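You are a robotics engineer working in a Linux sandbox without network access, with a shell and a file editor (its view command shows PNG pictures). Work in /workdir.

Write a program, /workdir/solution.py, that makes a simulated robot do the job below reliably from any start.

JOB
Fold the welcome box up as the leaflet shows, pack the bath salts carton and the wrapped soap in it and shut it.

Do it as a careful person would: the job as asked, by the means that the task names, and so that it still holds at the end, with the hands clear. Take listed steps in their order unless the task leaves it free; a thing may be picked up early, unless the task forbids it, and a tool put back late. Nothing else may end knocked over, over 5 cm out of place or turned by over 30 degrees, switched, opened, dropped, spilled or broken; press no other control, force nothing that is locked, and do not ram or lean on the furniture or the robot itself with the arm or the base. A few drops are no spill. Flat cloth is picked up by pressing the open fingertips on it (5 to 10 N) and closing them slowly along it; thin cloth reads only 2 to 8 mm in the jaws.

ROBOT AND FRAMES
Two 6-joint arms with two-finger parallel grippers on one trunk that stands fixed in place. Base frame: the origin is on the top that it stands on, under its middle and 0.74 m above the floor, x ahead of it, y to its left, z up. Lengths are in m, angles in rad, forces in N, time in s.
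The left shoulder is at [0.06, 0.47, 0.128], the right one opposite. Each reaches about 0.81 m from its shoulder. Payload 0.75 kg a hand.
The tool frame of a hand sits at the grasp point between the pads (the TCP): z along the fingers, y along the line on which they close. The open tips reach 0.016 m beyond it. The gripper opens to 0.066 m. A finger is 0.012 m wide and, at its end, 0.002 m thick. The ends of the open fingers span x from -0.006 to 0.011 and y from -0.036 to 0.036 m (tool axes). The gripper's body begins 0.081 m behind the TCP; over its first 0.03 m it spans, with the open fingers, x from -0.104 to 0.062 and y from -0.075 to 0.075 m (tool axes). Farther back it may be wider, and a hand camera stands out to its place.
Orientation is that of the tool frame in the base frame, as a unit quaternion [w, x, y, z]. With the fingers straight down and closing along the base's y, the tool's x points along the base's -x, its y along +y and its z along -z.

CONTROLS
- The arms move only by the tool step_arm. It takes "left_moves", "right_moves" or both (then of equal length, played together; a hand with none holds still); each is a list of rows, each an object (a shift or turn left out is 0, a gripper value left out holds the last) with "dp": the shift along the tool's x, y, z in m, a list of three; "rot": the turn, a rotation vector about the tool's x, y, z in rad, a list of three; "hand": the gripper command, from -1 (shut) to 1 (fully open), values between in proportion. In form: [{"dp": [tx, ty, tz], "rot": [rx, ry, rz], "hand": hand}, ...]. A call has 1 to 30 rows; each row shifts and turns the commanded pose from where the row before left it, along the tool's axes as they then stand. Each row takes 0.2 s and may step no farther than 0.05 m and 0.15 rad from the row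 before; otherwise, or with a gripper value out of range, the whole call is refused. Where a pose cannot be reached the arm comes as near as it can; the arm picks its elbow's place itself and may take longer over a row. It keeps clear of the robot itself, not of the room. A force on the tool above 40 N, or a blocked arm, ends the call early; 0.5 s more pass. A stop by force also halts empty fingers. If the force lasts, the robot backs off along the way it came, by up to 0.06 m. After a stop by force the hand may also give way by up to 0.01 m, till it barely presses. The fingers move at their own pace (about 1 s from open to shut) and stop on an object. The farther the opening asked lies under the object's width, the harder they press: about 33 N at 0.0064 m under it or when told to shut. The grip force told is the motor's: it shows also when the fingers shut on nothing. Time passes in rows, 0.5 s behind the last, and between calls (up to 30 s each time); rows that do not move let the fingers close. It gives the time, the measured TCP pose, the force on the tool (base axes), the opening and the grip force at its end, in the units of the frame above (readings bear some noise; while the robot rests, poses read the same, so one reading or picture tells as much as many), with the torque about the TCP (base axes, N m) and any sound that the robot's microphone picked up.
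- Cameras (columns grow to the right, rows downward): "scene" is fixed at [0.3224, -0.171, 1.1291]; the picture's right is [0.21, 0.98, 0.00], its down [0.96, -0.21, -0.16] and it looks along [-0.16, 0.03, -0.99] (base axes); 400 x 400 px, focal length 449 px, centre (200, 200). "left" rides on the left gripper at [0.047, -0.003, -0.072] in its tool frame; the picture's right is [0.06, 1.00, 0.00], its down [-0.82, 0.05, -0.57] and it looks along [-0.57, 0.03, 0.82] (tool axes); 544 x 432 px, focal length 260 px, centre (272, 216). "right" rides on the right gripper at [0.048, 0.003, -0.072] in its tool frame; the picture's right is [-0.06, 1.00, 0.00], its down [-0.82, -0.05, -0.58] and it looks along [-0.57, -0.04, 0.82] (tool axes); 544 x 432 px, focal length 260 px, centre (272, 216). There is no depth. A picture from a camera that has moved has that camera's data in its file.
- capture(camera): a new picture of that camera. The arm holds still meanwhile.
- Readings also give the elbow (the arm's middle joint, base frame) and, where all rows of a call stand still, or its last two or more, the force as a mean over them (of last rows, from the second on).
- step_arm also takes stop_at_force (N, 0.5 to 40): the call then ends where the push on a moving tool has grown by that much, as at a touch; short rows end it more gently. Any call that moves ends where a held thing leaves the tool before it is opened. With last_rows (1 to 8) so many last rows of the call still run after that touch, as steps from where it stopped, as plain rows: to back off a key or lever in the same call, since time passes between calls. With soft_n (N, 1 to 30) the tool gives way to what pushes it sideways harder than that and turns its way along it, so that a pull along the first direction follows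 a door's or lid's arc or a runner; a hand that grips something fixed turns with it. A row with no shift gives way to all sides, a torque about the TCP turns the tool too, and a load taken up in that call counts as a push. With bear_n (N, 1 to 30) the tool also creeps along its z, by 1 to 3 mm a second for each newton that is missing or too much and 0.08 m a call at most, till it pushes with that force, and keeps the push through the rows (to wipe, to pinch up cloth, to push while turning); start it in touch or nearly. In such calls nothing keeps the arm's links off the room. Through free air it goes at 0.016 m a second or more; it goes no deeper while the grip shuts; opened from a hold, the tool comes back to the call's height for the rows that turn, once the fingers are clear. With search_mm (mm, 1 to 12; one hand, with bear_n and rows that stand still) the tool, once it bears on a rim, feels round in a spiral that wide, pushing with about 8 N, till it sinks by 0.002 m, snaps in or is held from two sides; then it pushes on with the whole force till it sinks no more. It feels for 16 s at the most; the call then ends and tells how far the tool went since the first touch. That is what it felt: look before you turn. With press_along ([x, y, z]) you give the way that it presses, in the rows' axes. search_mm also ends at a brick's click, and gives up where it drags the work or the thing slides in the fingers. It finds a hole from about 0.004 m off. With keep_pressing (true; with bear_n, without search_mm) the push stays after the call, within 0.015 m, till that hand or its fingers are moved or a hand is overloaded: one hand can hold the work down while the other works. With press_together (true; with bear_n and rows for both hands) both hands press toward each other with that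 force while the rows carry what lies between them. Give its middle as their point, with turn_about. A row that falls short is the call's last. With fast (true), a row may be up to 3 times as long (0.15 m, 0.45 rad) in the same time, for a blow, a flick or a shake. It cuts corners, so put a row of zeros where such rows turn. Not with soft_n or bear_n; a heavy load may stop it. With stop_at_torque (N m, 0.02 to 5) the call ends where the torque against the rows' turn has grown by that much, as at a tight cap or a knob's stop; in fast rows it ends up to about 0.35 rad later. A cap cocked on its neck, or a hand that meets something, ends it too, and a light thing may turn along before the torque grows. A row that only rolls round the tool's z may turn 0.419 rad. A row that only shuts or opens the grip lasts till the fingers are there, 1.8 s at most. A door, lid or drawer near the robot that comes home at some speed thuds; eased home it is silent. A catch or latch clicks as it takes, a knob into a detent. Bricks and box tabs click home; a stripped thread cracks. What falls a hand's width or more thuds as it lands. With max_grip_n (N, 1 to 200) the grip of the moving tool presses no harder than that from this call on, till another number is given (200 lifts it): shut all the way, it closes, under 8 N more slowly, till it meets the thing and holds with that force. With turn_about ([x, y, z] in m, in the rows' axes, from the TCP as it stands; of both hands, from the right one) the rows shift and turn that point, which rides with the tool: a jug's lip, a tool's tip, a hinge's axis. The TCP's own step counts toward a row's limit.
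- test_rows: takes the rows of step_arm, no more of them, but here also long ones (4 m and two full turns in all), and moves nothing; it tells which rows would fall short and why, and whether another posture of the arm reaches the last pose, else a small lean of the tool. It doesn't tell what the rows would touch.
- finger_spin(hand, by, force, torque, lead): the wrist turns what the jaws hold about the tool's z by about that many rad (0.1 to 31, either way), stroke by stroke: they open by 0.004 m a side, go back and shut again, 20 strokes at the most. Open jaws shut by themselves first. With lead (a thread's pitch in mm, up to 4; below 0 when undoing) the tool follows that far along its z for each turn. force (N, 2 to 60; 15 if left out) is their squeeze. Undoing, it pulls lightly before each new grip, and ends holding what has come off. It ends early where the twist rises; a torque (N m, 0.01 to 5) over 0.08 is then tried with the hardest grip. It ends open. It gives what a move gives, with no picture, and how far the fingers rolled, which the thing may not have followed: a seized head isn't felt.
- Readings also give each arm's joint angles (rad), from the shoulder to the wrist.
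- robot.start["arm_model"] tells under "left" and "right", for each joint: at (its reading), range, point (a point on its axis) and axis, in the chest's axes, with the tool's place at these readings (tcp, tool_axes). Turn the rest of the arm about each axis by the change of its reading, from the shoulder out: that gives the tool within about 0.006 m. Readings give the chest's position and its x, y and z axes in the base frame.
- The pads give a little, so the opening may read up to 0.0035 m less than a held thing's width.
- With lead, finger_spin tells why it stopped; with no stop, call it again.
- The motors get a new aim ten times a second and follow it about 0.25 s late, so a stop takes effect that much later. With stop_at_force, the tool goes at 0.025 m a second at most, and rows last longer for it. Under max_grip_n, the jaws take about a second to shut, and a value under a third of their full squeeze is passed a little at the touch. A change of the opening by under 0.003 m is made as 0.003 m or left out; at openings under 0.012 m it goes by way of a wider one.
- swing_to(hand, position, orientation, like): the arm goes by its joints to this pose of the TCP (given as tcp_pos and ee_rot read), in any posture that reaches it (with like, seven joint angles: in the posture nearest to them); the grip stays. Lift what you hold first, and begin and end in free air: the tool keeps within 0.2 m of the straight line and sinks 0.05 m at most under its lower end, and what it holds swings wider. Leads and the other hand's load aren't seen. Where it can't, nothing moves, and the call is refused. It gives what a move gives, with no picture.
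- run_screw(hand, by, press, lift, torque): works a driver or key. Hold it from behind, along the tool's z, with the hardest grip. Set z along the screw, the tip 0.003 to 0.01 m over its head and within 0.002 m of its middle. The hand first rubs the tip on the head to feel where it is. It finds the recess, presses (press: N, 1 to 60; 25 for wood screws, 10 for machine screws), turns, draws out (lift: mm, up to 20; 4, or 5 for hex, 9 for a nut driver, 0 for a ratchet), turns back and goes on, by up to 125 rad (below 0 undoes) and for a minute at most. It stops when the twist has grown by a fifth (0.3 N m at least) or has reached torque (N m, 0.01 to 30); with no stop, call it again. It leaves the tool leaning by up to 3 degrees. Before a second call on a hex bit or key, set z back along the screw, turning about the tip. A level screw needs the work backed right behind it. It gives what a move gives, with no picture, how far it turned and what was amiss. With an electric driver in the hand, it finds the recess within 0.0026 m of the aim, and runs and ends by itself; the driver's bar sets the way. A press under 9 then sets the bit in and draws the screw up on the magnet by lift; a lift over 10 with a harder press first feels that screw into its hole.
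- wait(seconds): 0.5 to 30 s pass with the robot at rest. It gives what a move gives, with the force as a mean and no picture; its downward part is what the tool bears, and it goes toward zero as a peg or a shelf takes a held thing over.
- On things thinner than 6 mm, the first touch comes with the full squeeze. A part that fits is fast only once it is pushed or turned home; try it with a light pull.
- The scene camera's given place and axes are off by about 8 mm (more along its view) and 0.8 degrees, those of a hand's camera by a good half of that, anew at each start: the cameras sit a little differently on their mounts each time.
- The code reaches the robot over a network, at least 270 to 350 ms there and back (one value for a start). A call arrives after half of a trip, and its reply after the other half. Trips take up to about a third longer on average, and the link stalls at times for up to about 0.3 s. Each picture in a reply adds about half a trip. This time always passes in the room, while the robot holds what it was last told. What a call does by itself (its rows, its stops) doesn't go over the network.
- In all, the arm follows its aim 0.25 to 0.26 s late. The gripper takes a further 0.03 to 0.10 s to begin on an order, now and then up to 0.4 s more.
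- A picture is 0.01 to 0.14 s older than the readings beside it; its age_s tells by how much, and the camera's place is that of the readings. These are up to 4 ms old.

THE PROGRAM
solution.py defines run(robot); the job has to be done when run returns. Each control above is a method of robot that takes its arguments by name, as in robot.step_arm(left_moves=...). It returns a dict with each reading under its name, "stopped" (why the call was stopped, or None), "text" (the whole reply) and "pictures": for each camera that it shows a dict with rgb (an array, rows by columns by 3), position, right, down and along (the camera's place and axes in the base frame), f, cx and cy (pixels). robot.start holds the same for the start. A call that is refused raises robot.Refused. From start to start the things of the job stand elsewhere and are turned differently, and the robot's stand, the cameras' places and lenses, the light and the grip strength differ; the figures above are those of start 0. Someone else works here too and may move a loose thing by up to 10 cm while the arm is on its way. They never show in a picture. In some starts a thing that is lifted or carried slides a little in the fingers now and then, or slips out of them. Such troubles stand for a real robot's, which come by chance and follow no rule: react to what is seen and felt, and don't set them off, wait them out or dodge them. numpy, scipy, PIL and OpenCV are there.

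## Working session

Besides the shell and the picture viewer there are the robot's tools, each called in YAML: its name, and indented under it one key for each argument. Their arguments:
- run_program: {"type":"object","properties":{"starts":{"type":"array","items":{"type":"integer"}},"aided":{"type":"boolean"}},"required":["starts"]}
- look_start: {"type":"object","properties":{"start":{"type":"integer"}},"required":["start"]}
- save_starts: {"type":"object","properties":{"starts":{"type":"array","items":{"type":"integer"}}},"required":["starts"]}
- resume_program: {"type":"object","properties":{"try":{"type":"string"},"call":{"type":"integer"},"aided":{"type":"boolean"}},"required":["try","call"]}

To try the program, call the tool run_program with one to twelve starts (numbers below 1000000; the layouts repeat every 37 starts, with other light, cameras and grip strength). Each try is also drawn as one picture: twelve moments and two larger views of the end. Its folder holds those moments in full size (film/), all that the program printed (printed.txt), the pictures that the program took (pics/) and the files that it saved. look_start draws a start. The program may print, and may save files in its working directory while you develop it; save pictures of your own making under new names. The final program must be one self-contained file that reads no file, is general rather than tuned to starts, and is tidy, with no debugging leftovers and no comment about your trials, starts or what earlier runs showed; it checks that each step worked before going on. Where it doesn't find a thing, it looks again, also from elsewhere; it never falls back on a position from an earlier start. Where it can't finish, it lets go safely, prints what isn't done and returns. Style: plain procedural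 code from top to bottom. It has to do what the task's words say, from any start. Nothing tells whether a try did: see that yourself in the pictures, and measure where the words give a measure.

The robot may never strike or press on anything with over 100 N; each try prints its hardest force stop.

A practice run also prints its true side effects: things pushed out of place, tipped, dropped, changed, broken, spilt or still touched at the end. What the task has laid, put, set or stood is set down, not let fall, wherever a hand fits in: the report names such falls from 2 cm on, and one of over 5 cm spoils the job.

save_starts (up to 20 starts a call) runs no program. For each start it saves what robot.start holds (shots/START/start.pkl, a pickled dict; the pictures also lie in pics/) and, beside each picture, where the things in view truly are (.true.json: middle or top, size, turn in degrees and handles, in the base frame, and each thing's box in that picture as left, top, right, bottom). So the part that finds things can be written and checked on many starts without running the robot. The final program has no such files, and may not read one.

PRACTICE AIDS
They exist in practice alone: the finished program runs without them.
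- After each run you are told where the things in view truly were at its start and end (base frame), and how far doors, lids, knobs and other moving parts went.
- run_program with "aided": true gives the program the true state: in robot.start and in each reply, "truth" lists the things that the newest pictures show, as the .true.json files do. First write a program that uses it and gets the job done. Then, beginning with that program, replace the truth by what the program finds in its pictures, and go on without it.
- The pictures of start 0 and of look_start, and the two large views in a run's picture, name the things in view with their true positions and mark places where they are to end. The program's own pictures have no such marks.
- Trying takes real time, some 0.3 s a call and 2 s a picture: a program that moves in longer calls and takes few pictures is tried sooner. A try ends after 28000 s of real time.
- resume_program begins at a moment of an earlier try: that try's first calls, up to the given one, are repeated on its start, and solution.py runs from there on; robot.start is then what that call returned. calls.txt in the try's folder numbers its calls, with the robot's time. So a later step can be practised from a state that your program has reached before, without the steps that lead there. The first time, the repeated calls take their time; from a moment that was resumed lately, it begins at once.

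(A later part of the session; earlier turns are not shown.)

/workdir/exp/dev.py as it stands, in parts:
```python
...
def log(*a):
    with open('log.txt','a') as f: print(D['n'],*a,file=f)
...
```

```bash
cd /workdir && python3 - <<'E'
import pickle
for d in ('044','045'):
  L=pickle.load(open('runs/%s_start12/log.pkl'%d,'rb'));base=None
  for l in L:
    if l['kind']=='move':
        k=set(l['r'])
        if base is None: base=k;print(k)
        if k-base: print(l['n'],{x:l['r'][x] for x in k-base})
    elif l['n']>(45 if d=='044' else 0): print(l['n'],[(t['name'][17:],t['now'],t['centre'][2]) for t in l['truth'] if t['name'][12:] in('left inner wall','left wall top','left outer wall')])
E
tail -22 runs/045_start12/calls.txt | tr '\n' ';'; cat runs/045_start12/printed.txt; ls v pics
```

```text
{'stopped', 'chest axes', 'left_ee_rot', 'left_contact_force', 'right_tcp_pos', 'left_tcp_pos', 'left_finger_gap', 'left_grasp_force', 'left_elbow', 'right_torque', 'chest position', 'right_joint angles', 'right_contact_force', 'right_elbow', 'right_grasp_force', 'left_joint angles', 'time', 'right_finger_gap', 'right_ee_rot', 'left_torque'}
6 {"left joints allow a turn about the tool's z of": [4.712, -1.396], 'left_mean force': [-0.05, 0.38, -0.46], 'right_mean force': [-0.29, -0.21, -0.66]}
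11 {"left joints allow a turn about the tool's z of": [4.014, -1.92]}
12 {"left joints allow a turn about the tool's z of": [4.014, -1.92], 'left_mean force': [0.81, -0.92, 1.95], 'right_mean force': [-0.03, -0.12, -0.22]}
13 {"left joints allow a turn about the tool's z of": [3.84, -2.269]}
14 {"left joints allow a turn about the tool's z of": [3.84, -2.269]}
16 {"right joints allow a turn about the tool's z of": [4.189, -1.745], 'left_mean force': [-4.14, 4.21, 11.41], 'right_mean force': [-0.16, -0.28, -0.26]}
18 {"right joints allow a turn about the tool's z of": [3.84, -2.094]}
19 {"right joints allow a turn about the tool's z of": [3.84, -2.094], 'left_mean force': [-3.47, 3.39, 10.9], 'right_mean force': [0.26, 0.3, 2.39]}
20 {"right joints allow a turn about the tool's z of": [2.618, -3.491]}
21 {'left_mean force': [-2.76, 1.55, 10.61], 'right_mean force': [0.84, 1.98, 1.56]}
22 {"right joints allow a turn about the tool's z of": [3.316, -2.618]}
23 {"right joints allow a turn about the tool's z of": [3.316, -2.618], 'left_mean force': [-2.04, 0.73, 10.51], 'right_mean force': [-1.01, -2.75, -1.45]}
24 {"right joints allow a turn about the tool's z of": [3.316, -2.618]}
26 {"left joints allow a turn about the tool's z of": [3.491, -2.443]}
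27 {"right joints allow a turn about the tool's z of": [3.316, -2.618], 'left_mean force': [2.63, -4.14, 4.49], 'right_mean force': [0.47, 1.17, -0.63]}
31 {"right joints allow a turn about the tool's z of": [3.491, -2.443]}
32 {"left joints allow a turn about the tool's z of": [3.84, -2.094]}
34 {"right joints allow a turn about the tool's z of": [3.491, -2.618]}
35 {"right joints allow a turn about the tool's z of": [3.316, -2.618]}
36 {"right joints allow a turn about the tool's z of": [3.142, -2.793]}
37 {"right joints allow a turn about the tool's z of": [2.967, -3.142]}
38 {"right joints allow a turn about the tool's z of": [2.793, -3.316]}
39 {"right joints allow a turn about the tool's z of": [2.618, -3.316]}
40 {"right joints allow a turn about the tool's z of": [2.443, -3.491]}
41 {"right joints allow a turn about the tool's z of": [2.443, -3.665]}
42 {"right joints allow a turn about the tool's z of": [2.269, -3.665]}
43 {"right joints allow a turn about the tool's z of": [2.269, -3.665]}
45 {"right joints allow a turn about the tool's z of": [2.269, -3.665]}
46 {"right joints allow a turn about the tool's z of": [2.269, -3.665]}
47 [('inner wall', 52.7, 0.043), ('wall top', 73.0, 0.059), ('outer wall', 89.9, 0.03)]
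48 {"right joints allow a turn about the tool's z of": [2.269, -3.665]}
49 {"right joints allow a turn about the tool's z of": [2.094, -3.84]}
50 [('inner wall', 92.1, 0.031), ('outer wall', 89.3, 0.03), ('wall top', 79.9, 0.058)]
51 {"right joints allow a turn about the tool's z of": [2.094, -3.84]}
52 {"right joints allow a turn about the tool's z of": [2.094, -3.84], 'left_mean force': [-0.72, 1.75, 11.83], 'right_mean force': [-2.07, -5.0, 2.96], 'stopped in row 1 (right hand)': 'the held thing left the tool; the commanded pose is now the measured one'}
53 [('inner wall', 107.2, 0.031), ('outer wall', 90.4, 0.03), ('wall top', 71.8, 0.059)]
54 {"right joints allow a turn about the tool's z of": [2.094, -3.84], 'left_mean force': [-1.0, 1.46, 1.19], 'right_mean force': [-0.05, 0.09, 1.52]}
55 [('inner wall', 106.3, 0.031), ('outer wall', 90.1, 0.03), ('wall top', 74.0, 0.059)]
56 {"right joints allow a turn about the tool's z of": [2.094, -3.84], 'left_mean force': [-0.43, 1.07, 0.92], 'right_mean force': [0.65, 0.65, 2.56]}
57 [('inner wall', 106.5, 0.031), ('outer wall', 90.2, 0.03), ('wall top', 73.8, 0.059)]
58 {"right joints allow a turn about the tool's z of": [2.094, -3.84], 'left_mean force': [-0.65, 0.74, 0.41], 'right_mean force': [0.35, 0.43, 0.71]}
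59 [('outer wall', 88.5, 0.03), ('inner wall', 90.9, 0.035), ('wall top', 66.4, 0.059)]
60 {"right joints allow a turn about the tool's z of": [2.094, -3.84]}
61 {"left joints allow a turn about the tool's z of": [3.84, -2.094]}
62 {"left joints allow a turn about the tool's z of": [3.84, -2.094], 'left_mean force': [-0.29, 0.11, -1.47], 'right_mean force': [0.83, 0.9, -1.81]}
63 {"left joints allow a turn about the tool's z of": [3.84, -2.094]}
64 [('inner wall', 61.6, 0.061), ('wall top', 45.4, 0.048), ('outer wall', 51.4, 0.023)]
65 [('inner wall', 61.6, 0.061), ('wall top', 45.4, 0.048), ('outer wall', 51.4, 0.023)]
66 {"left joints allow a turn about the tool's z of": [3.84, -2.094], 'left_mean force': [-3.58, 3.06, -0.12], 'right_mean force': [0.63, 1.21, -1.27]}
69 {"right joints allow a turn about the tool's z of": [2.094, -3.84], 'left_mean force': [0.79, -0.55, 0.66], 'right_mean force': [-0.29, -0.68, -1.62]}
72 [('wall top', 45.4, 0.048), ('inner wall', 61.6, 0.061), ('outer wall', 51.4, 0.023)]
73 [('wall top', 45.4, 0.048), ('inner wall', 61.6, 0.061), ('outer wall', 51.4, 0.023)]
{'stopped', 'chest axes', 'left_ee_rot', 'left_contact_force', 'right_tcp_pos', 'left_tcp_pos', 'left_finger_gap', 'left_grasp_force', 'left_elbow', 'right_torque', 'chest position', 'right_joint angles', 'right_contact_force', 'right_elbow', 'right_grasp_force', 'left_joint angles', 'time', 'right_finger_gap', 'right_ee_rot', 'left_torque'}
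3 [('inner wall', 107.2, 0.032), ('outer wall', 89.9, 0.03), ('wall top', 72.6, 0.059)]
4 [('inner wall', 107.2, 0.032), ('outer wall', 89.9, 0.03), ('wall top', 72.6, 0.059)]
5 [('inner wall', 107.2, 0.032), ('outer wall', 89.8, 0.03), ('wall top', 72.6, 0.059)]
6 {"left joints allow a turn about the tool's z of": [3.84, -2.094]}
7 {"right joints allow a turn about the tool's z of": [2.094, -3.84], 'left_mean force': [0.47, -0.88, 6.23], 'right_mean force': [0.07, -0.15, 0.06]}
8 {"right joints allow a turn about the tool's z of": [2.094, -3.84]}
9 [('inner wall', 105.5, 0.031), ('outer wall', 90.3, 0.03), ('wall top', 74.8, 0.059)]
10 {"right joints allow a turn about the tool's z of": [2.094, -3.84]}
11 [('inner wall', 104.6, 0.031), ('outer wall', 90.3, 0.03), ('wall top', 75.7, 0.059)]
12 {"right joints allow a turn about the tool's z of": [2.094, -3.84]}
13 [('inner wall', 104.1, 0.031), ('outer wall', 90.4, 0.03), ('wall top', 76.2, 0.059)]
14 {"right joints allow a turn about the tool's z of": [2.094, -3.84]}
15 [('outer wall', 90.3, 0.03), ('inner wall', 103.5, 0.031), ('wall top', 76.9, 0.059)]
16 {"right joints allow a turn about the tool's z of": [2.094, -3.84]}
17 {"right joints allow a turn about the tool's z of": [2.094, -3.84], 'left_mean force': [0.56, -0.23, 5.35], 'right_mean force': [1.31, 1.89, -2.03]}
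18 [('outer wall', 89.6, 0.03), ('inner wall', 102.7, 0.031), ('wall top', 76.5, 0.059)]
226 361.9 s capture;227 363.2 s step_arm;228 365.1 s step_arm;229 365.5 s capture;230 366.8 s swing_to;231 367.9 s swing_to;232 368.3 s capture;233 368.8 s capture;234 369.4 s capture;235 370.7 s step_arm;236 372.5 s step_arm;237 373.8 s step_arm;238 374.2 s capture;239 375.7 s step_arm;240 376.2 s capture;241 377.7 s step_arm;242 378.1 s capture;243 379.8 s step_arm;244 380.2 s capture;245 381.4 s step_arm;246 382.9 s step_arm;247 383.3 s capture;pics:

v:
a.png
all.png
s0.png
```

```bash
cd /workdir && ls && cat mk.sh lg.sh show.py && wc -l src/* exp/*
```

```text
cal1.pkl
cal1.py
cal2.pkl
cal2.py
cal3.py
cal4.py
cal5.py
cal6.py
dump.py
exp
kinfit.py
lg.sh
mk.sh
mk0.sh
mos.py
off.py
pics
reach1.py
rect0.py
rect1.py
runs
shots
show.py
solution.py
src
start0
t1.py
t2.py
tab.py
tab2.py
v
#!/bin/bash
cat src/kin.py src/model.py src/motion.py exp/dev.py "$@" > solution.py
#!/bin/bash
d=$(ls -d runs/* | tail -1); echo $d; cut -c1-230 $d/log.txt | head -${1:-70}; tail -5 $d/printed.txt
import sys,pickle,glob,numpy as np,cv2
# show.py RUN cols scale idx...
d=sorted(glob.glob('runs/*'))[-1] if sys.argv[1]=='l' else glob.glob('runs/%03d_*'%int(sys.argv[1]))[0]
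L=[l for l in pickle.load(open(d+'/log.pkl','rb')) if l['kind']=='pic']
cols=int(sys.argv[2]);sc=float(sys.argv[3]);idx=[]
for a in sys.argv[4:]:
    if ':' in a: idx+=list(range(len(L)))[slice(*[int(x) if x else None for x in a.split(':')])]
    else: idx.append(int(a))
idx=[i for i in idx if i<len(L)] or range(len(L));ims=[]
for i in idx:
    l=L[i];im=l['pic']['rgb']
    if im.ndim==1: im=cv2.imdecode(im,1)
    if l['cam']!='scene': im=im[::-1,::-1]
    c=np.zeros((432,544,3),np.uint8);c[:im.shape[0],:im.shape[1]]=(255*(im/255.)**0.75).astype(np.uint8)
    c=cv2.resize(c,None,fx=sc,fy=sc,interpolation=cv2.INTER_AREA if sc<1 else cv2.INTER_CUBIC)
    cv2.putText(c,f"{i} {l['cam'][0]} {l['tag']}",(3,14),0,0.5,(255,255,0),1);ims.append(c)
while len(ims)%cols: ims.append(ims[0]*0)
cv2.imwrite('v/a.png',np.vstack([np.hstack(ims[r:r+cols]) for r in range(0,len(ims),cols)])[...,::-1])
  110 src/kin.py
   79 src/model.py
  320 src/motion.py
   54 exp/dev.py
   63 exp/dev0.py
   33 exp/dev1.py
   63 exp/dev2.py
   18 exp/dev3.py
   16 exp/e1.py
   18 exp/e10.py
   26 exp/e11.py
   34 exp/e12.py
   24 exp/e13.py
   25 exp/e14.py
   19 exp/e15.py
   13 exp/e16.py
   19 exp/e2.py
   19 exp/e3.py
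   17 exp/e4.py
   12 exp/e5.py
   21 exp/e6.py
   22 exp/e7.py
   26 exp/e8.py
    7 exp/e9.py
   14 exp/f1.py
    9 exp/f2.py
   20 exp/f3.py
   28 exp/f4.py
   23 exp/f5.py
    9 exp/f6.py
    6 exp/f7.py
    6 exp/f8.py
   46 exp/flatfit.py
  108 exp/steps0.py
 1327 total
```

```bash
cd /workdir && cat src/kin.py src/model.py src/motion.py
```

```text
import numpy as np
import cv2
from scipy.spatial.distance import cdist
from scipy.spatial.transform import Rotation

HANDS = ("left", "right")
EX, EY, EZ = np.eye(3)
SHOULDER = {"left": np.array([0.06, 0.47, 0.128]), "right": np.array([0.06, -0.47, 0.128])}
JOINT_SIGNS = {"left": np.array([-1, 1, 1, -1, 1, -1]), "right": np.ones(6)}
UPPER_ARM, FOREARM, WRIST_TO_TCP = np.array([0.05955, 0, 0.3]), 0.3, 0.1998
JOINT_RANGE = np.array([[-3.05, 3.05], [-1.81, 1.22], [0.035, 3.1], [-3.05, 3.05], [-1.83, 2.19], [-3.05, 3.05]])
FULL_GAP = 0.066
TIP = np.array([0.0025, 0, 0.016])


def rot(v):
    return cv2.Rodrigues(np.asarray(v, float))[0]


def rotvec(R):
    return Rotation.from_matrix(R).as_rotvec()


def unit(v):
    v = np.asarray(v, float)
    return v / np.linalg.norm(v)


def frame(R=np.eye(3), p=(0, 0, 0)):
    T = np.eye(4)
    T[:3, :3], T[:3, 3] = R, p
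    return T


def inv(T):
    return frame(T[:3, :3].T, -T[:3, :3].T @ T[:3, 3])


def apply(T, points):
    return np.asarray(points, float) @ T[:3, :3].T + T[:3, 3]


def turn_about(point, axis, angle):
    R = rot(np.asarray(axis, float) * angle)
    return frame(R, point - R @ point)


def read_pose(reply, hand):
    w, x, y, z = reply[hand + "_ee_rot"]
    return frame(Rotation.from_quat([x, y, z, w]).as_matrix(), reply[hand + "_tcp_pos"])


def read_joints(reply, hand):
    return np.delete(reply[hand + "_joint angles"], 2) * JOINT_SIGNS[hand]


def rz(a):
    c, s = np.cos(a), np.sin(a)
    return np.array([[c, -s, 0], [s, c, 0], [0, 0, 1.0]])


def ry(a):
    c, s = np.cos(a), np.sin(a)
    return np.array([[c, 0, s], [0, 1.0, 0], [-s, 0, c]])


def forward(hand, q):
    R = rz(q[0]) @ ry(q[1])
    p = SHOULDER[hand] + R @ UPPER_ARM
    R = R @ ry(q[2])
    p = p + R[:, 2] * FOREARM
    R = R @ rz(q[3]) @ ry(q[4]) @ rz(q[5])
    return frame(R, p + R[:, 2] * WRIST_TO_TCP)


def wrap(a):
    return (a + np.pi) % (2 * np.pi) - np.pi


def inverse(hand, T, near=None):
    """Joint angles for a tool pose, in the wrist posture closest to `near`."""
    w = T[:3, 3] - T[:3, 2] * WRIST_TO_TCP - SHOULDER[hand]
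    upper, bend = np.linalg.norm(UPPER_ARM), np.arctan2(UPPER_ARM[0], UPPER_ARM[2])
    waist = np.arctan2(w[1], w[0])
    elbow = np.arccos(np.clip((w @ w - upper ** 2 - FOREARM ** 2) / (2 * upper * FOREARM), -1, 1))
    shoulder = np.arctan2(np.hypot(w[0], w[1]), w[2]) - np.arctan2(FOREARM * np.sin(elbow), upper + FOREARM * np.cos(elbow))
    M = (rz(waist) @ ry(shoulder + elbow)).T @ T[:3, :3]
    roll, pitch = np.arctan2(M[1, 2], M[0, 2]), np.arccos(np.clip(M[2, 2], -1, 1))
    if near is not None and abs(wrap(roll - near[3])) > np.pi / 2:
        roll, pitch = wrap(roll + np.pi), -pitch
    N = (rz(roll) @ ry(pitch)).T @ M
    return np.array([waist, shoulder - bend, elbow + bend, roll, pitch, np.arctan2(N[1, 0], N[0, 0])])


def arm_statics(hand, q):
    """The joints' axes and places, and the torque of the arm's own weight about each."""
    waist = rz(q[0])
    upper = waist @ ry(q[1])
    fore = upper @ ry(q[2])
    rolled = fore @ rz(q[3])
    tool_z = (rolled @ ry(q[4]))[:, 2]
    elbow = upper @ UPPER_ARM
    wrist = elbow + fore[:, 2] * FOREARM
    axes = np.array([EZ, waist[:, 1], waist[:, 1], fore[:, 2], rolled[:, 1], tool_z])
    places = np.array([0 * elbow, 0 * elbow, elbow, wrist, wrist, wrist])
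    links = ((2, 0.8, 0.75 * elbow), (3, 1.1, elbow + 0.15 * fore[:, 2]), (5, 1.0, wrist + 0.09 * tool_z))
    torque = np.zeros(6)
    for joints, mass, centre in links:
        torque[:joints] += -9.81 * mass * np.cross(axes[:joints], centre - places[:joints])[:, 2]
    return axes, places + SHOULDER[hand], torque


# ---------------------------------------------------------------- the box
# Box frame: origin under the middle of the floor, x along its length, y toward the lid, z up.

CARD = 0.0016


def make_panels():
    """Each panel: name, parent, a point and the axis of its crease, its outline on the flat blank."""
    def mirrored(half):
        return half + [(-x, y) for x, y in half[::-1]]
    notch = [(10.5 * np.sin(a), -112.8 + 10.5 * np.cos(a)) for a in np.radians([12, 38, 64, 90])]
    corner = [(52 + 22 * np.cos(a), 252 + 22 * np.sin(a)) for a in np.radians([0, 22, 45, 68, 90])]
    ear = [(83.3, 58.2), (131.5, 58.2), (135.4, 62.2), (135.4, 95.7), (110.3, 109.9), (83.3, 111.5)]
    wing = [(77.5, 115.4), (85, 116.8), (95, 121.4), (105, 130.3), (115, 143.5), (126.7, 162), (126.7, 201.3),
            (77.5, 218.2)]
    table = [("floor", None, (0, 0), EX, mirrored([(85.7, -56), (85.7, 56)])),
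             ("front", "floor", (0, -56), -EX, mirrored(notch + [(83.3, -112.8), (83.3, -56)])),
             ("back", "floor", (0, 56), EX, mirrored([(83.3, 56), (83.3, 112.8)])),
             ("lid", "back", (0, 112.8), EX, mirrored([(77.5, 112.8), (77.5, 222.6)])),
             ("tuck", "lid", (0, 222.6), EX, mirrored([(74, 222.6)] + corner))]
    for s, side in ((1, "+"), (-1, "-")):
        for name, parent, x, outline in (
                ("front ear", "front", 83.3, [(x, -y) for x, y in ear[::-1]]),
                ("back ear", "back", 83.3, ear),
                ("wing", "lid", 77.5, wing),
                ("outer", "floor", 85.7, [(85.7, -56.8), (142.8, -56.8), (142.8, 56.8), (85.7, 56.8)]),
                ("rim", "outer" + side, 142.8, [(142.8, -54), (147.6, -54), (147.6, 54), (142.8, 54)]),
                ("inner", "rim" + side, 147.6, [(147.6, -53.5), (203.3, -51), (203.3, 51), (147.6, 53.5)])):
            table.append((name + side, parent, (s * x, 0), -s * EY, [(s * x, y) for x, y in outline[::s]]))
    return {name: {"parent": parent, "pivot": np.array([x / 1000, y / 1000, CARD / 2]), "axis": axis,
                   "outline": np.array(outline) / 1000} for name, parent, (x, y), axis, outline in table}


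def inside(outline, points):
    a, b = outline, np.roll(outline, -1, 0)
    x, y = points[:, :1], points[:, 1:2]
    crossed = (a[:, 1] > y) != (b[:, 1] > y)
    at = a[:, 0] + (y - a[:, 1]) * (b[:, 0] - a[:, 0]) / (b[:, 1] - a[:, 1] + 1e-12)
    return (crossed & (x < at)).sum(1) % 2 == 1


def make_edges():
    """Points along the panels' outlines and the floor's slots: panel, place, direction, cut or creased."""
    loops = [(k, panel["outline"]) for k, panel in enumerate(PANELS.values())]
    slot = np.array([(-1.8, -12), (-1.8, 12), (1.8, 12), (1.8, -12)])
    slots = [(0, (slot + (x, y)) / 1000) for x in (-81.3, 81.3) for y in (-29.7, 29.7)]
    rows = []
    for k, outline in loops + slots:
        for a, b in zip(outline, np.roll(outline, -1, 0)):
            count = max(1, round(np.linalg.norm(b - a) / 0.004))
            rows += [(k, *(a + (b - a) * (i + 0.5) / count), CARD / 2, *unit(b - a), 0) for i in range(count)]
    rows = np.array(rows)
    panel, place, along = rows[:, 0].astype(int), rows[:, 1:4], rows[:, 4:]
    beyond = place + 0.0004 * np.cross(along, EZ)
    creased = np.any([inside(outline, beyond) & (panel != k) for k, outline in loops], 0)
    return {"panel": panel, "place": place, "along": along, "creased": creased}


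def make_surface(name):
    grid = np.mgrid[-0.21:0.21:0.014, -0.119:0.28:0.014].reshape(2, -1).T
    grid = grid[inside(PANELS[name]["outline"], grid)]
    return np.r_[np.c_[grid, np.full(len(grid), CARD / 2)], EDGES["place"][EDGES["panel"] == NAMES.index(name)][::2]]


PANELS = make_panels()
NAMES = list(PANELS)
EDGES = make_edges()
SURFACE = {name: make_surface(name) for name in NAMES}


def panel_frames(angles):
    """Where each panel is carried from its place on the flat blank, for fold angles in degrees."""
    frames = {"floor": np.eye(4)}
    for name in NAMES[1:]:
        panel = PANELS[name]
        frames[name] = frames[panel["parent"]] @ turn_about(panel["pivot"], panel["axis"], np.radians(angles.get(name, 0)))
    return frames


# ---------------------------------------------------------------- what is known

class Trouble(Exception):
    """A step did not go as planned."""


link = {}
arms = {hand: {"offset": np.zeros(6), "mount": np.eye(4), "lead": np.zeros(6), "push": np.zeros(3),
               "gap": FULL_GAP} for hand in HANDS}
world = {"box": None, "angles": dict.fromkeys(NAMES[1:], 0.0), "table": (-1.0, 1.0),
         "clutter": np.zeros((0, 4)), "items": {}}


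def other(hand):
    return HANDS[hand == "left"]


def sin(degrees):
    return np.sin(np.radians(degrees))


def cos(degrees):
    return np.cos(np.radians(degrees))


def shifted(T, x=0.0, y=0.0, z=0.0):
    return frame(p=(x, y, z)) @ T


def drawn_back(T, distance):
    return T @ frame(p=(0, 0, -distance))


def tool_pose(place, z, x, point=TIP):
    """The tool pose with these axes that has `point` of the tool at `place`."""
    z = unit(z)
    x = unit(np.asarray(x, float) - z * (z @ x))
    R = np.c_[x, np.cross(z, x), z]
    return frame(R, np.asarray(place, float) - R @ point)


# ---------------------------------------------------------------- moving the arms

STIFFNESS = np.array([55, 210, 190, 50, 70, 9.0])
SAG = np.radians([0, 0.12, 0.1, 0.3, 0.2, 0])
FRICTION = np.radians([0.12, 0.13, 0.13, 0.2, 0.2, 0.16])


def motor_joints(hand):
    return inverse(hand, read_pose(link["reply"], hand), read_joints(link["reply"], hand))


def true_pose(hand):
    return forward(hand, motor_joints(hand) + arms[hand]["offset"])


def aim(hand):
    return forward(hand, arms[hand]["aim"])


def felt_force(hand):
    return np.array(link["reply"][hand + "_contact_force"])


def felt_gap(hand):
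    return link["reply"][hand + "_finger_gap"]


def command_for(hand, q):
    """The joint angles to ask for, so that the soft joints come to rest at q."""
    arm = arms[hand]
    arm["lead"] = np.clip(arm["lead"] + (q - arm["aim"]) / 0.002, -1, 1)
    arm["aim"] = q
    axes, places, weight = arm_statics(hand, q)
    torque = np.cross(axes, apply(forward(hand, q), TIP) - places) @ arm["push"]
    return q - arm["offset"] - SAG * weight + (FRICTION + 0.0013 * abs(weight)) * arm["lead"] + torque / STIFFNESS


def swing(hand, q):
    """Go straight through joint space: by the robot's own swing, or row by row where it declines."""
    arm = arms[hand]
    arm["push"] = np.zeros(3)
    stops = np.linspace(arm["aim"], q, int(abs(q - arm["aim"]).max() / 1.3) + 2)
    for start, end in zip(stops, stops[1:]):
        asked = command_for(hand, end)
        T = forward(hand, asked)
        x, y, z, w = Rotation.from_matrix(T[:3, :3]).as_quat()
        try:
            link["reply"] = link["robot"].swing_to(hand=hand, position=T[:3, 3].tolist(), orientation=[w, x, y, z],
                                                   like=np.insert(asked * JOINT_SIGNS[hand], 2, 0).tolist())
            arm["sent"] = T
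        except link["robot"].Refused:
            arm["aim"] = start
            count = int((abs(end - start) * [16, 16, 16, 11, 11, 11]).sum()) + 2
            move(hand, [forward(hand, p) for p in np.linspace(start, end, count)[1:]], 0.04)
        if link["reply"]["stopped"]:
            take_up_pose(hand)
            raise Trouble(link["reply"]["stopped"])


def take_up_pose(hand):
    """Go on from where the arm really is."""
    arm = arms[hand]
    arm["sent"] = read_pose(link["reply"], hand)
    arm["aim"] = motor_joints(hand) + arm["offset"]
    arm["push"] = np.zeros(3)


def line(A, B, step):
    turn = rotvec(A[:3, :3].T @ B[:3, :3])
    count = int(max(np.linalg.norm(B[:3, 3] - A[:3, 3]) / step, np.linalg.norm(turn) / 0.1)) + 1
    return [frame(A[:3, :3] @ rot(turn * k / count), A[:3, 3] + (B[:3, 3] - A[:3, 3]) * k / count)
            for k in range(1, count + 1)]


def row_to(hand, T):
    arm = arms[hand]
    D = inv(arm["sent"]) @ forward(hand, command_for(hand, inverse(hand, T, arm["aim"])))
    shift, turn = D[:3, 3].round(4), rotvec(D[:3, :3]).round(3)
    arm["sent"] = arm["sent"] @ frame(rot(turn), shift)
    return {"dp": shift.tolist(), "rot": turn.tolist()}


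def grip_value(gap):
    return float(np.clip(2 * gap / FULL_GAP - 1, -1, 1))


def move(hand, poses, step=0.015, gap=None, push=None):
    """Lead the tool through poses, while the opening and the tip's push change evenly to new values."""
    arm = arms[hand]
    path = [aim(hand)]
    for T in poses:
        path += line(path[-1], T, step)
    pushes = np.linspace(arm["push"], arm["push"] if push is None else push, len(path))
    gaps = np.linspace(arm["gap"], arm["gap"] if gap is None else gap, len(path))
    for first in range(1, len(path), 30):
        rows = []
        for T, arm["push"], arm["gap"] in zip(path[first:first + 30], pushes[first:], gaps[first:]):
            rows.append(row_to(hand, T))
            if gap is not None:
                rows[-1]["hand"] = grip_value(arm["gap"])
        try:
            reply = link["reply"] = link["robot"].step_arm(**{hand + "_moves": rows})
            short = [words for words in ("out of reach", "would meet") if words in reply["text"]]
            reason = reply["stopped"] or " ".join(short)
        except link["robot"].Refused as refusal:
            reason = str(refusal)
        if reason:
            take_up_pose(hand)
            raise Trouble(reason)


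def set_gap(hand, gap):
    if gap != arms[hand]["gap"]:
        arms[hand]["gap"] = gap
        link["reply"] = link["robot"].step_arm(**{hand + "_moves": [{"hand": grip_value(gap)}]})


def press_on(hand, T, force):
    """Feel down to a surface near the pose T and bear on it."""
    move(hand, [shifted(T, z=0.009)])
    move(hand, [shifted(T, z=0.004)], 0.002)
    free = felt_force(hand)[2]
    for _ in range(12):
        move(hand, [shifted(aim(hand), z=-0.001)])
        if felt_force(hand)[2] - free > 2.5:
            break
    for _ in range(4):
        missing = force - (felt_force(hand)[2] - free)
        if missing < 1.5:
            break
        move(hand, [aim(hand)], push=arms[hand]["push"] - 0.7 * missing * EZ)


def lift_off(hand, height=0.06):
    move(hand, [shifted(aim(hand), z=0.004)], 0.002, push=np.zeros(3))
    move(hand, [shifted(aim(hand), z=height)], 0.025)


# ---------------------------------------------------------------- keeping clear

BODY = np.array([[(-112, -22, -136), (-60, 22, -95)], [(-62, -15, -135), (-20, 15, -105)],
                 [(20, -12, -92), (62, 12, -64)], [(-22, -75, -111), (22, 75, -81)],
                 [(-30, -35, -225), (30, 35, -111)]]) / 1000
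FINGER = np.array([[(-7, 0, 4), (11, 4, 16)], [(-10, 0, -10), (13, 8, 4)], [(-15, 0, -28), (17, 13, -10)],
                   [(-21, 0, -50), (22, 20, -28)], [(-25, 0, -81), (25, 25, -50)]]) / 1000
CORNERS = np.array([(i, j, k) for i in (0, 1) for j in (0, 1) for k in (0, 1)])
POST = np.array([(0, 0, z, 0.055 if z < 0.06 else 0.035) for z in np.arange(0, 0.7, 0.025)])


def hand_blocks(gap):
    finger = FINGER + [0, gap / 2, 0]
    return np.concatenate([BODY, finger, finger * [1, -1, 1]])


def block_corners(blocks):
    return (blocks[:, :1] + CORNERS * (blocks[:, 1:] - blocks[:, :1])).reshape(-1, 3)


def balls(points, radius=0.0):
    return np.c_[points, np.full(len(points), radius)]


def link_balls(hand, q):
    places = arm_statics(hand, q)[1]
    return balls(np.r_[np.linspace(places[0], places[2], 7), np.linspace(places[2], places[3], 10)], 0.04)


def arm_balls(hand, q, gap):
    base = balls(SHOULDER[hand] * [1, 1, 0] + np.array([(-0.02, 0, 0.02), (-0.1, 0, 0.02)]), 0.1)
    return np.r_[base, link_balls(hand, q), balls(apply(forward(hand, q), block_corners(hand_blocks(gap))), 0.005)]


def box_points(box, angles):
    frames = panel_frames(angles)
    return np.concatenate([apply(box @ frames[name], SURFACE[name]) for name in NAMES])


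def surroundings(hand):
    partner = arms[other(hand)]
    items = [balls(apply(pose, block_corners(np.array([[-ITEMS[name] / 2, ITEMS[name] / 2]]))))
             for name, pose in world["items"].items()]
    return np.concatenate([POST, world["clutter"], arm_balls(other(hand), partner["aim"], partner["gap"])] + items)


def block_distance(T, blocks, things):
    local = apply(inv(T), things[:, :3])
    close = np.linalg.norm(local - [0, 0, -0.1], axis=1) - things[:, 3] < 0.19
    beyond = abs(local[close, None] - blocks.mean(1)) - abs(blocks[:, 1] - blocks[:, 0]) / 2
    distance = np.linalg.norm(np.maximum(beyond, 0), axis=2) + np.minimum(beyond.max(2), 0)
    return (distance - things[close, 3:]).min(initial=0.06)


def ball_distance(a, b):
    return (cdist(a[:, :3], b[:, :3]) - a[:, 3:] - b[:, 3]).min(initial=1.0)


def clearance(hand, q, gap, things, card, handling=False):
    """The least room round the arm; while it handles the card, its fingers may touch card and table."""
    T = forward(hand, q)
    blocks = hand_blocks(gap)
    kept_off = BODY if handling else blocks
    links = link_balls(hand, q)
    low = np.r_[balls(apply(T, block_corners(kept_off))), links]
    over_table = np.max([low[:, 2], world["table"][0] - low[:, 0], low[:, 0] - world["table"][1]], 0) - low[:, 3]
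    own = arm_balls(hand, q, gap)[:9]
    return min(over_table.min(), block_distance(T, blocks, np.r_[things, own]), block_distance(T, kept_off, balls(card)),
               ball_distance(links, np.r_[things, balls(card[::4])]))


def joint_paths(hand, poses):
    """The joints' way along poses in either wrist posture, each with its room to the limits."""
    first = inverse(hand, poses[0])
    for start in (first, inverse(hand, poses[0], first + np.pi * np.eye(6)[3])):
        Q = [start]
        for T in poses[1:]:
            Q.append(inverse(hand, T, Q[-1]))
        Q = np.unwrap(Q, axis=0)
        wrists = [np.linalg.norm((drawn_back(T, WRIST_TO_TCP)[:3, 3] - SHOULDER[hand])[:2]) for T in poses]
        yield Q, min((Q - JOINT_RANGE[:, 0]).min(), (JOINT_RANGE[:, 1] - Q).min(), Q[:, 2].min() - 0.45,
                     abs(Q[:, 4]).min() - 0.2, 4 * (min(wrists) - 0.14))


def best_way(hand, options, cards, gap):
    """Of (cost, poses, label) options, the one that the arm follows most freely: score, first joints, label."""
    things = surroundings(hand)
    ranked = [(min(room / 0.2, 1), cost + 0.02 * abs(Q[0] - arms[hand]["aim"]).max(), Q, label)
              for cost, poses, label in options for Q, room in joint_paths(hand, poses) if room > 0]
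    best = (-np.inf, None, None)
    for ease, cost, Q, label in sorted(ranked, key=lambda way: way[1] - way[0]):
        for k, q in enumerate(Q):
            if ease - cost <= best[0] or ease < 0:
                break
            ease = min(ease, clearance(hand, q, gap, things, cards[min(k, len(cards) - 1)], True) / 0.015)
        if ease - cost > best[0] and ease >= 0:
            best = (ease - cost, Q[0], label)
    return best


def travel(hand, q, gap=None):
    """Bring the arm to joint angles q by the lowest way that keeps clear of everything."""
    gap = arms[hand]["gap"] if gap is None else gap
    set_gap(hand, gap)
    start, things = arms[hand]["aim"], surroundings(hand)
    card = box_points(world["box"], world["angles"]) if world["box"] is not None else np.zeros((0, 3))
    rooms = {}

    def room(a, b):
        key = (a.tobytes(), b.tobytes())
        if key not in rooms:
            count = int((abs(b - a) * [20, 20, 20, 8, 8, 5]).max()) + 2
            rooms[key] = min(clearance(hand, p, gap, things, card) for p in np.linspace(a, b, count))
        return rooms[key]

    def raised(p, by):
        return p - by * np.array([0, 0.7, 0.3, 0, 0, 0])

    enough = min(0.035, room(start, start) - 0.003, room(q, q) - 0.003)
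    ways = [[start, q]] + [[start, raised(start, by), raised(q, by), q] for by in (0.2, 0.4, 0.6, 0.85)]
    ways += [[start, raised(start, by), raised(REST[hand], by), raised(q, by), q] for by in (0, 0.3, 0.6)]
    best = (-np.inf, None)
    for way in ways:
        best = max(best, (min(room(a, b) for a, b in zip(way, way[1:])), way), key=lambda pair: pair[0])
        if best[0] >= enough:
            break
    if best[0] < min(0.0, enough):
        raise Trouble("no free way for the %s arm" % hand)
    for p in best[1][1:]:
        if abs(p - arms[hand]["aim"]).max() > 1e-6:
            swing(hand, p)


REST = {hand: inverse(hand, tool_pose([0.25, side * 0.31, 0.19], [0, -side * sin(20), -cos(20)], side * EY))
        for hand, side in (("left", 1), ("right", -1))}


def rest(hand):
    travel(hand, REST[hand])
```

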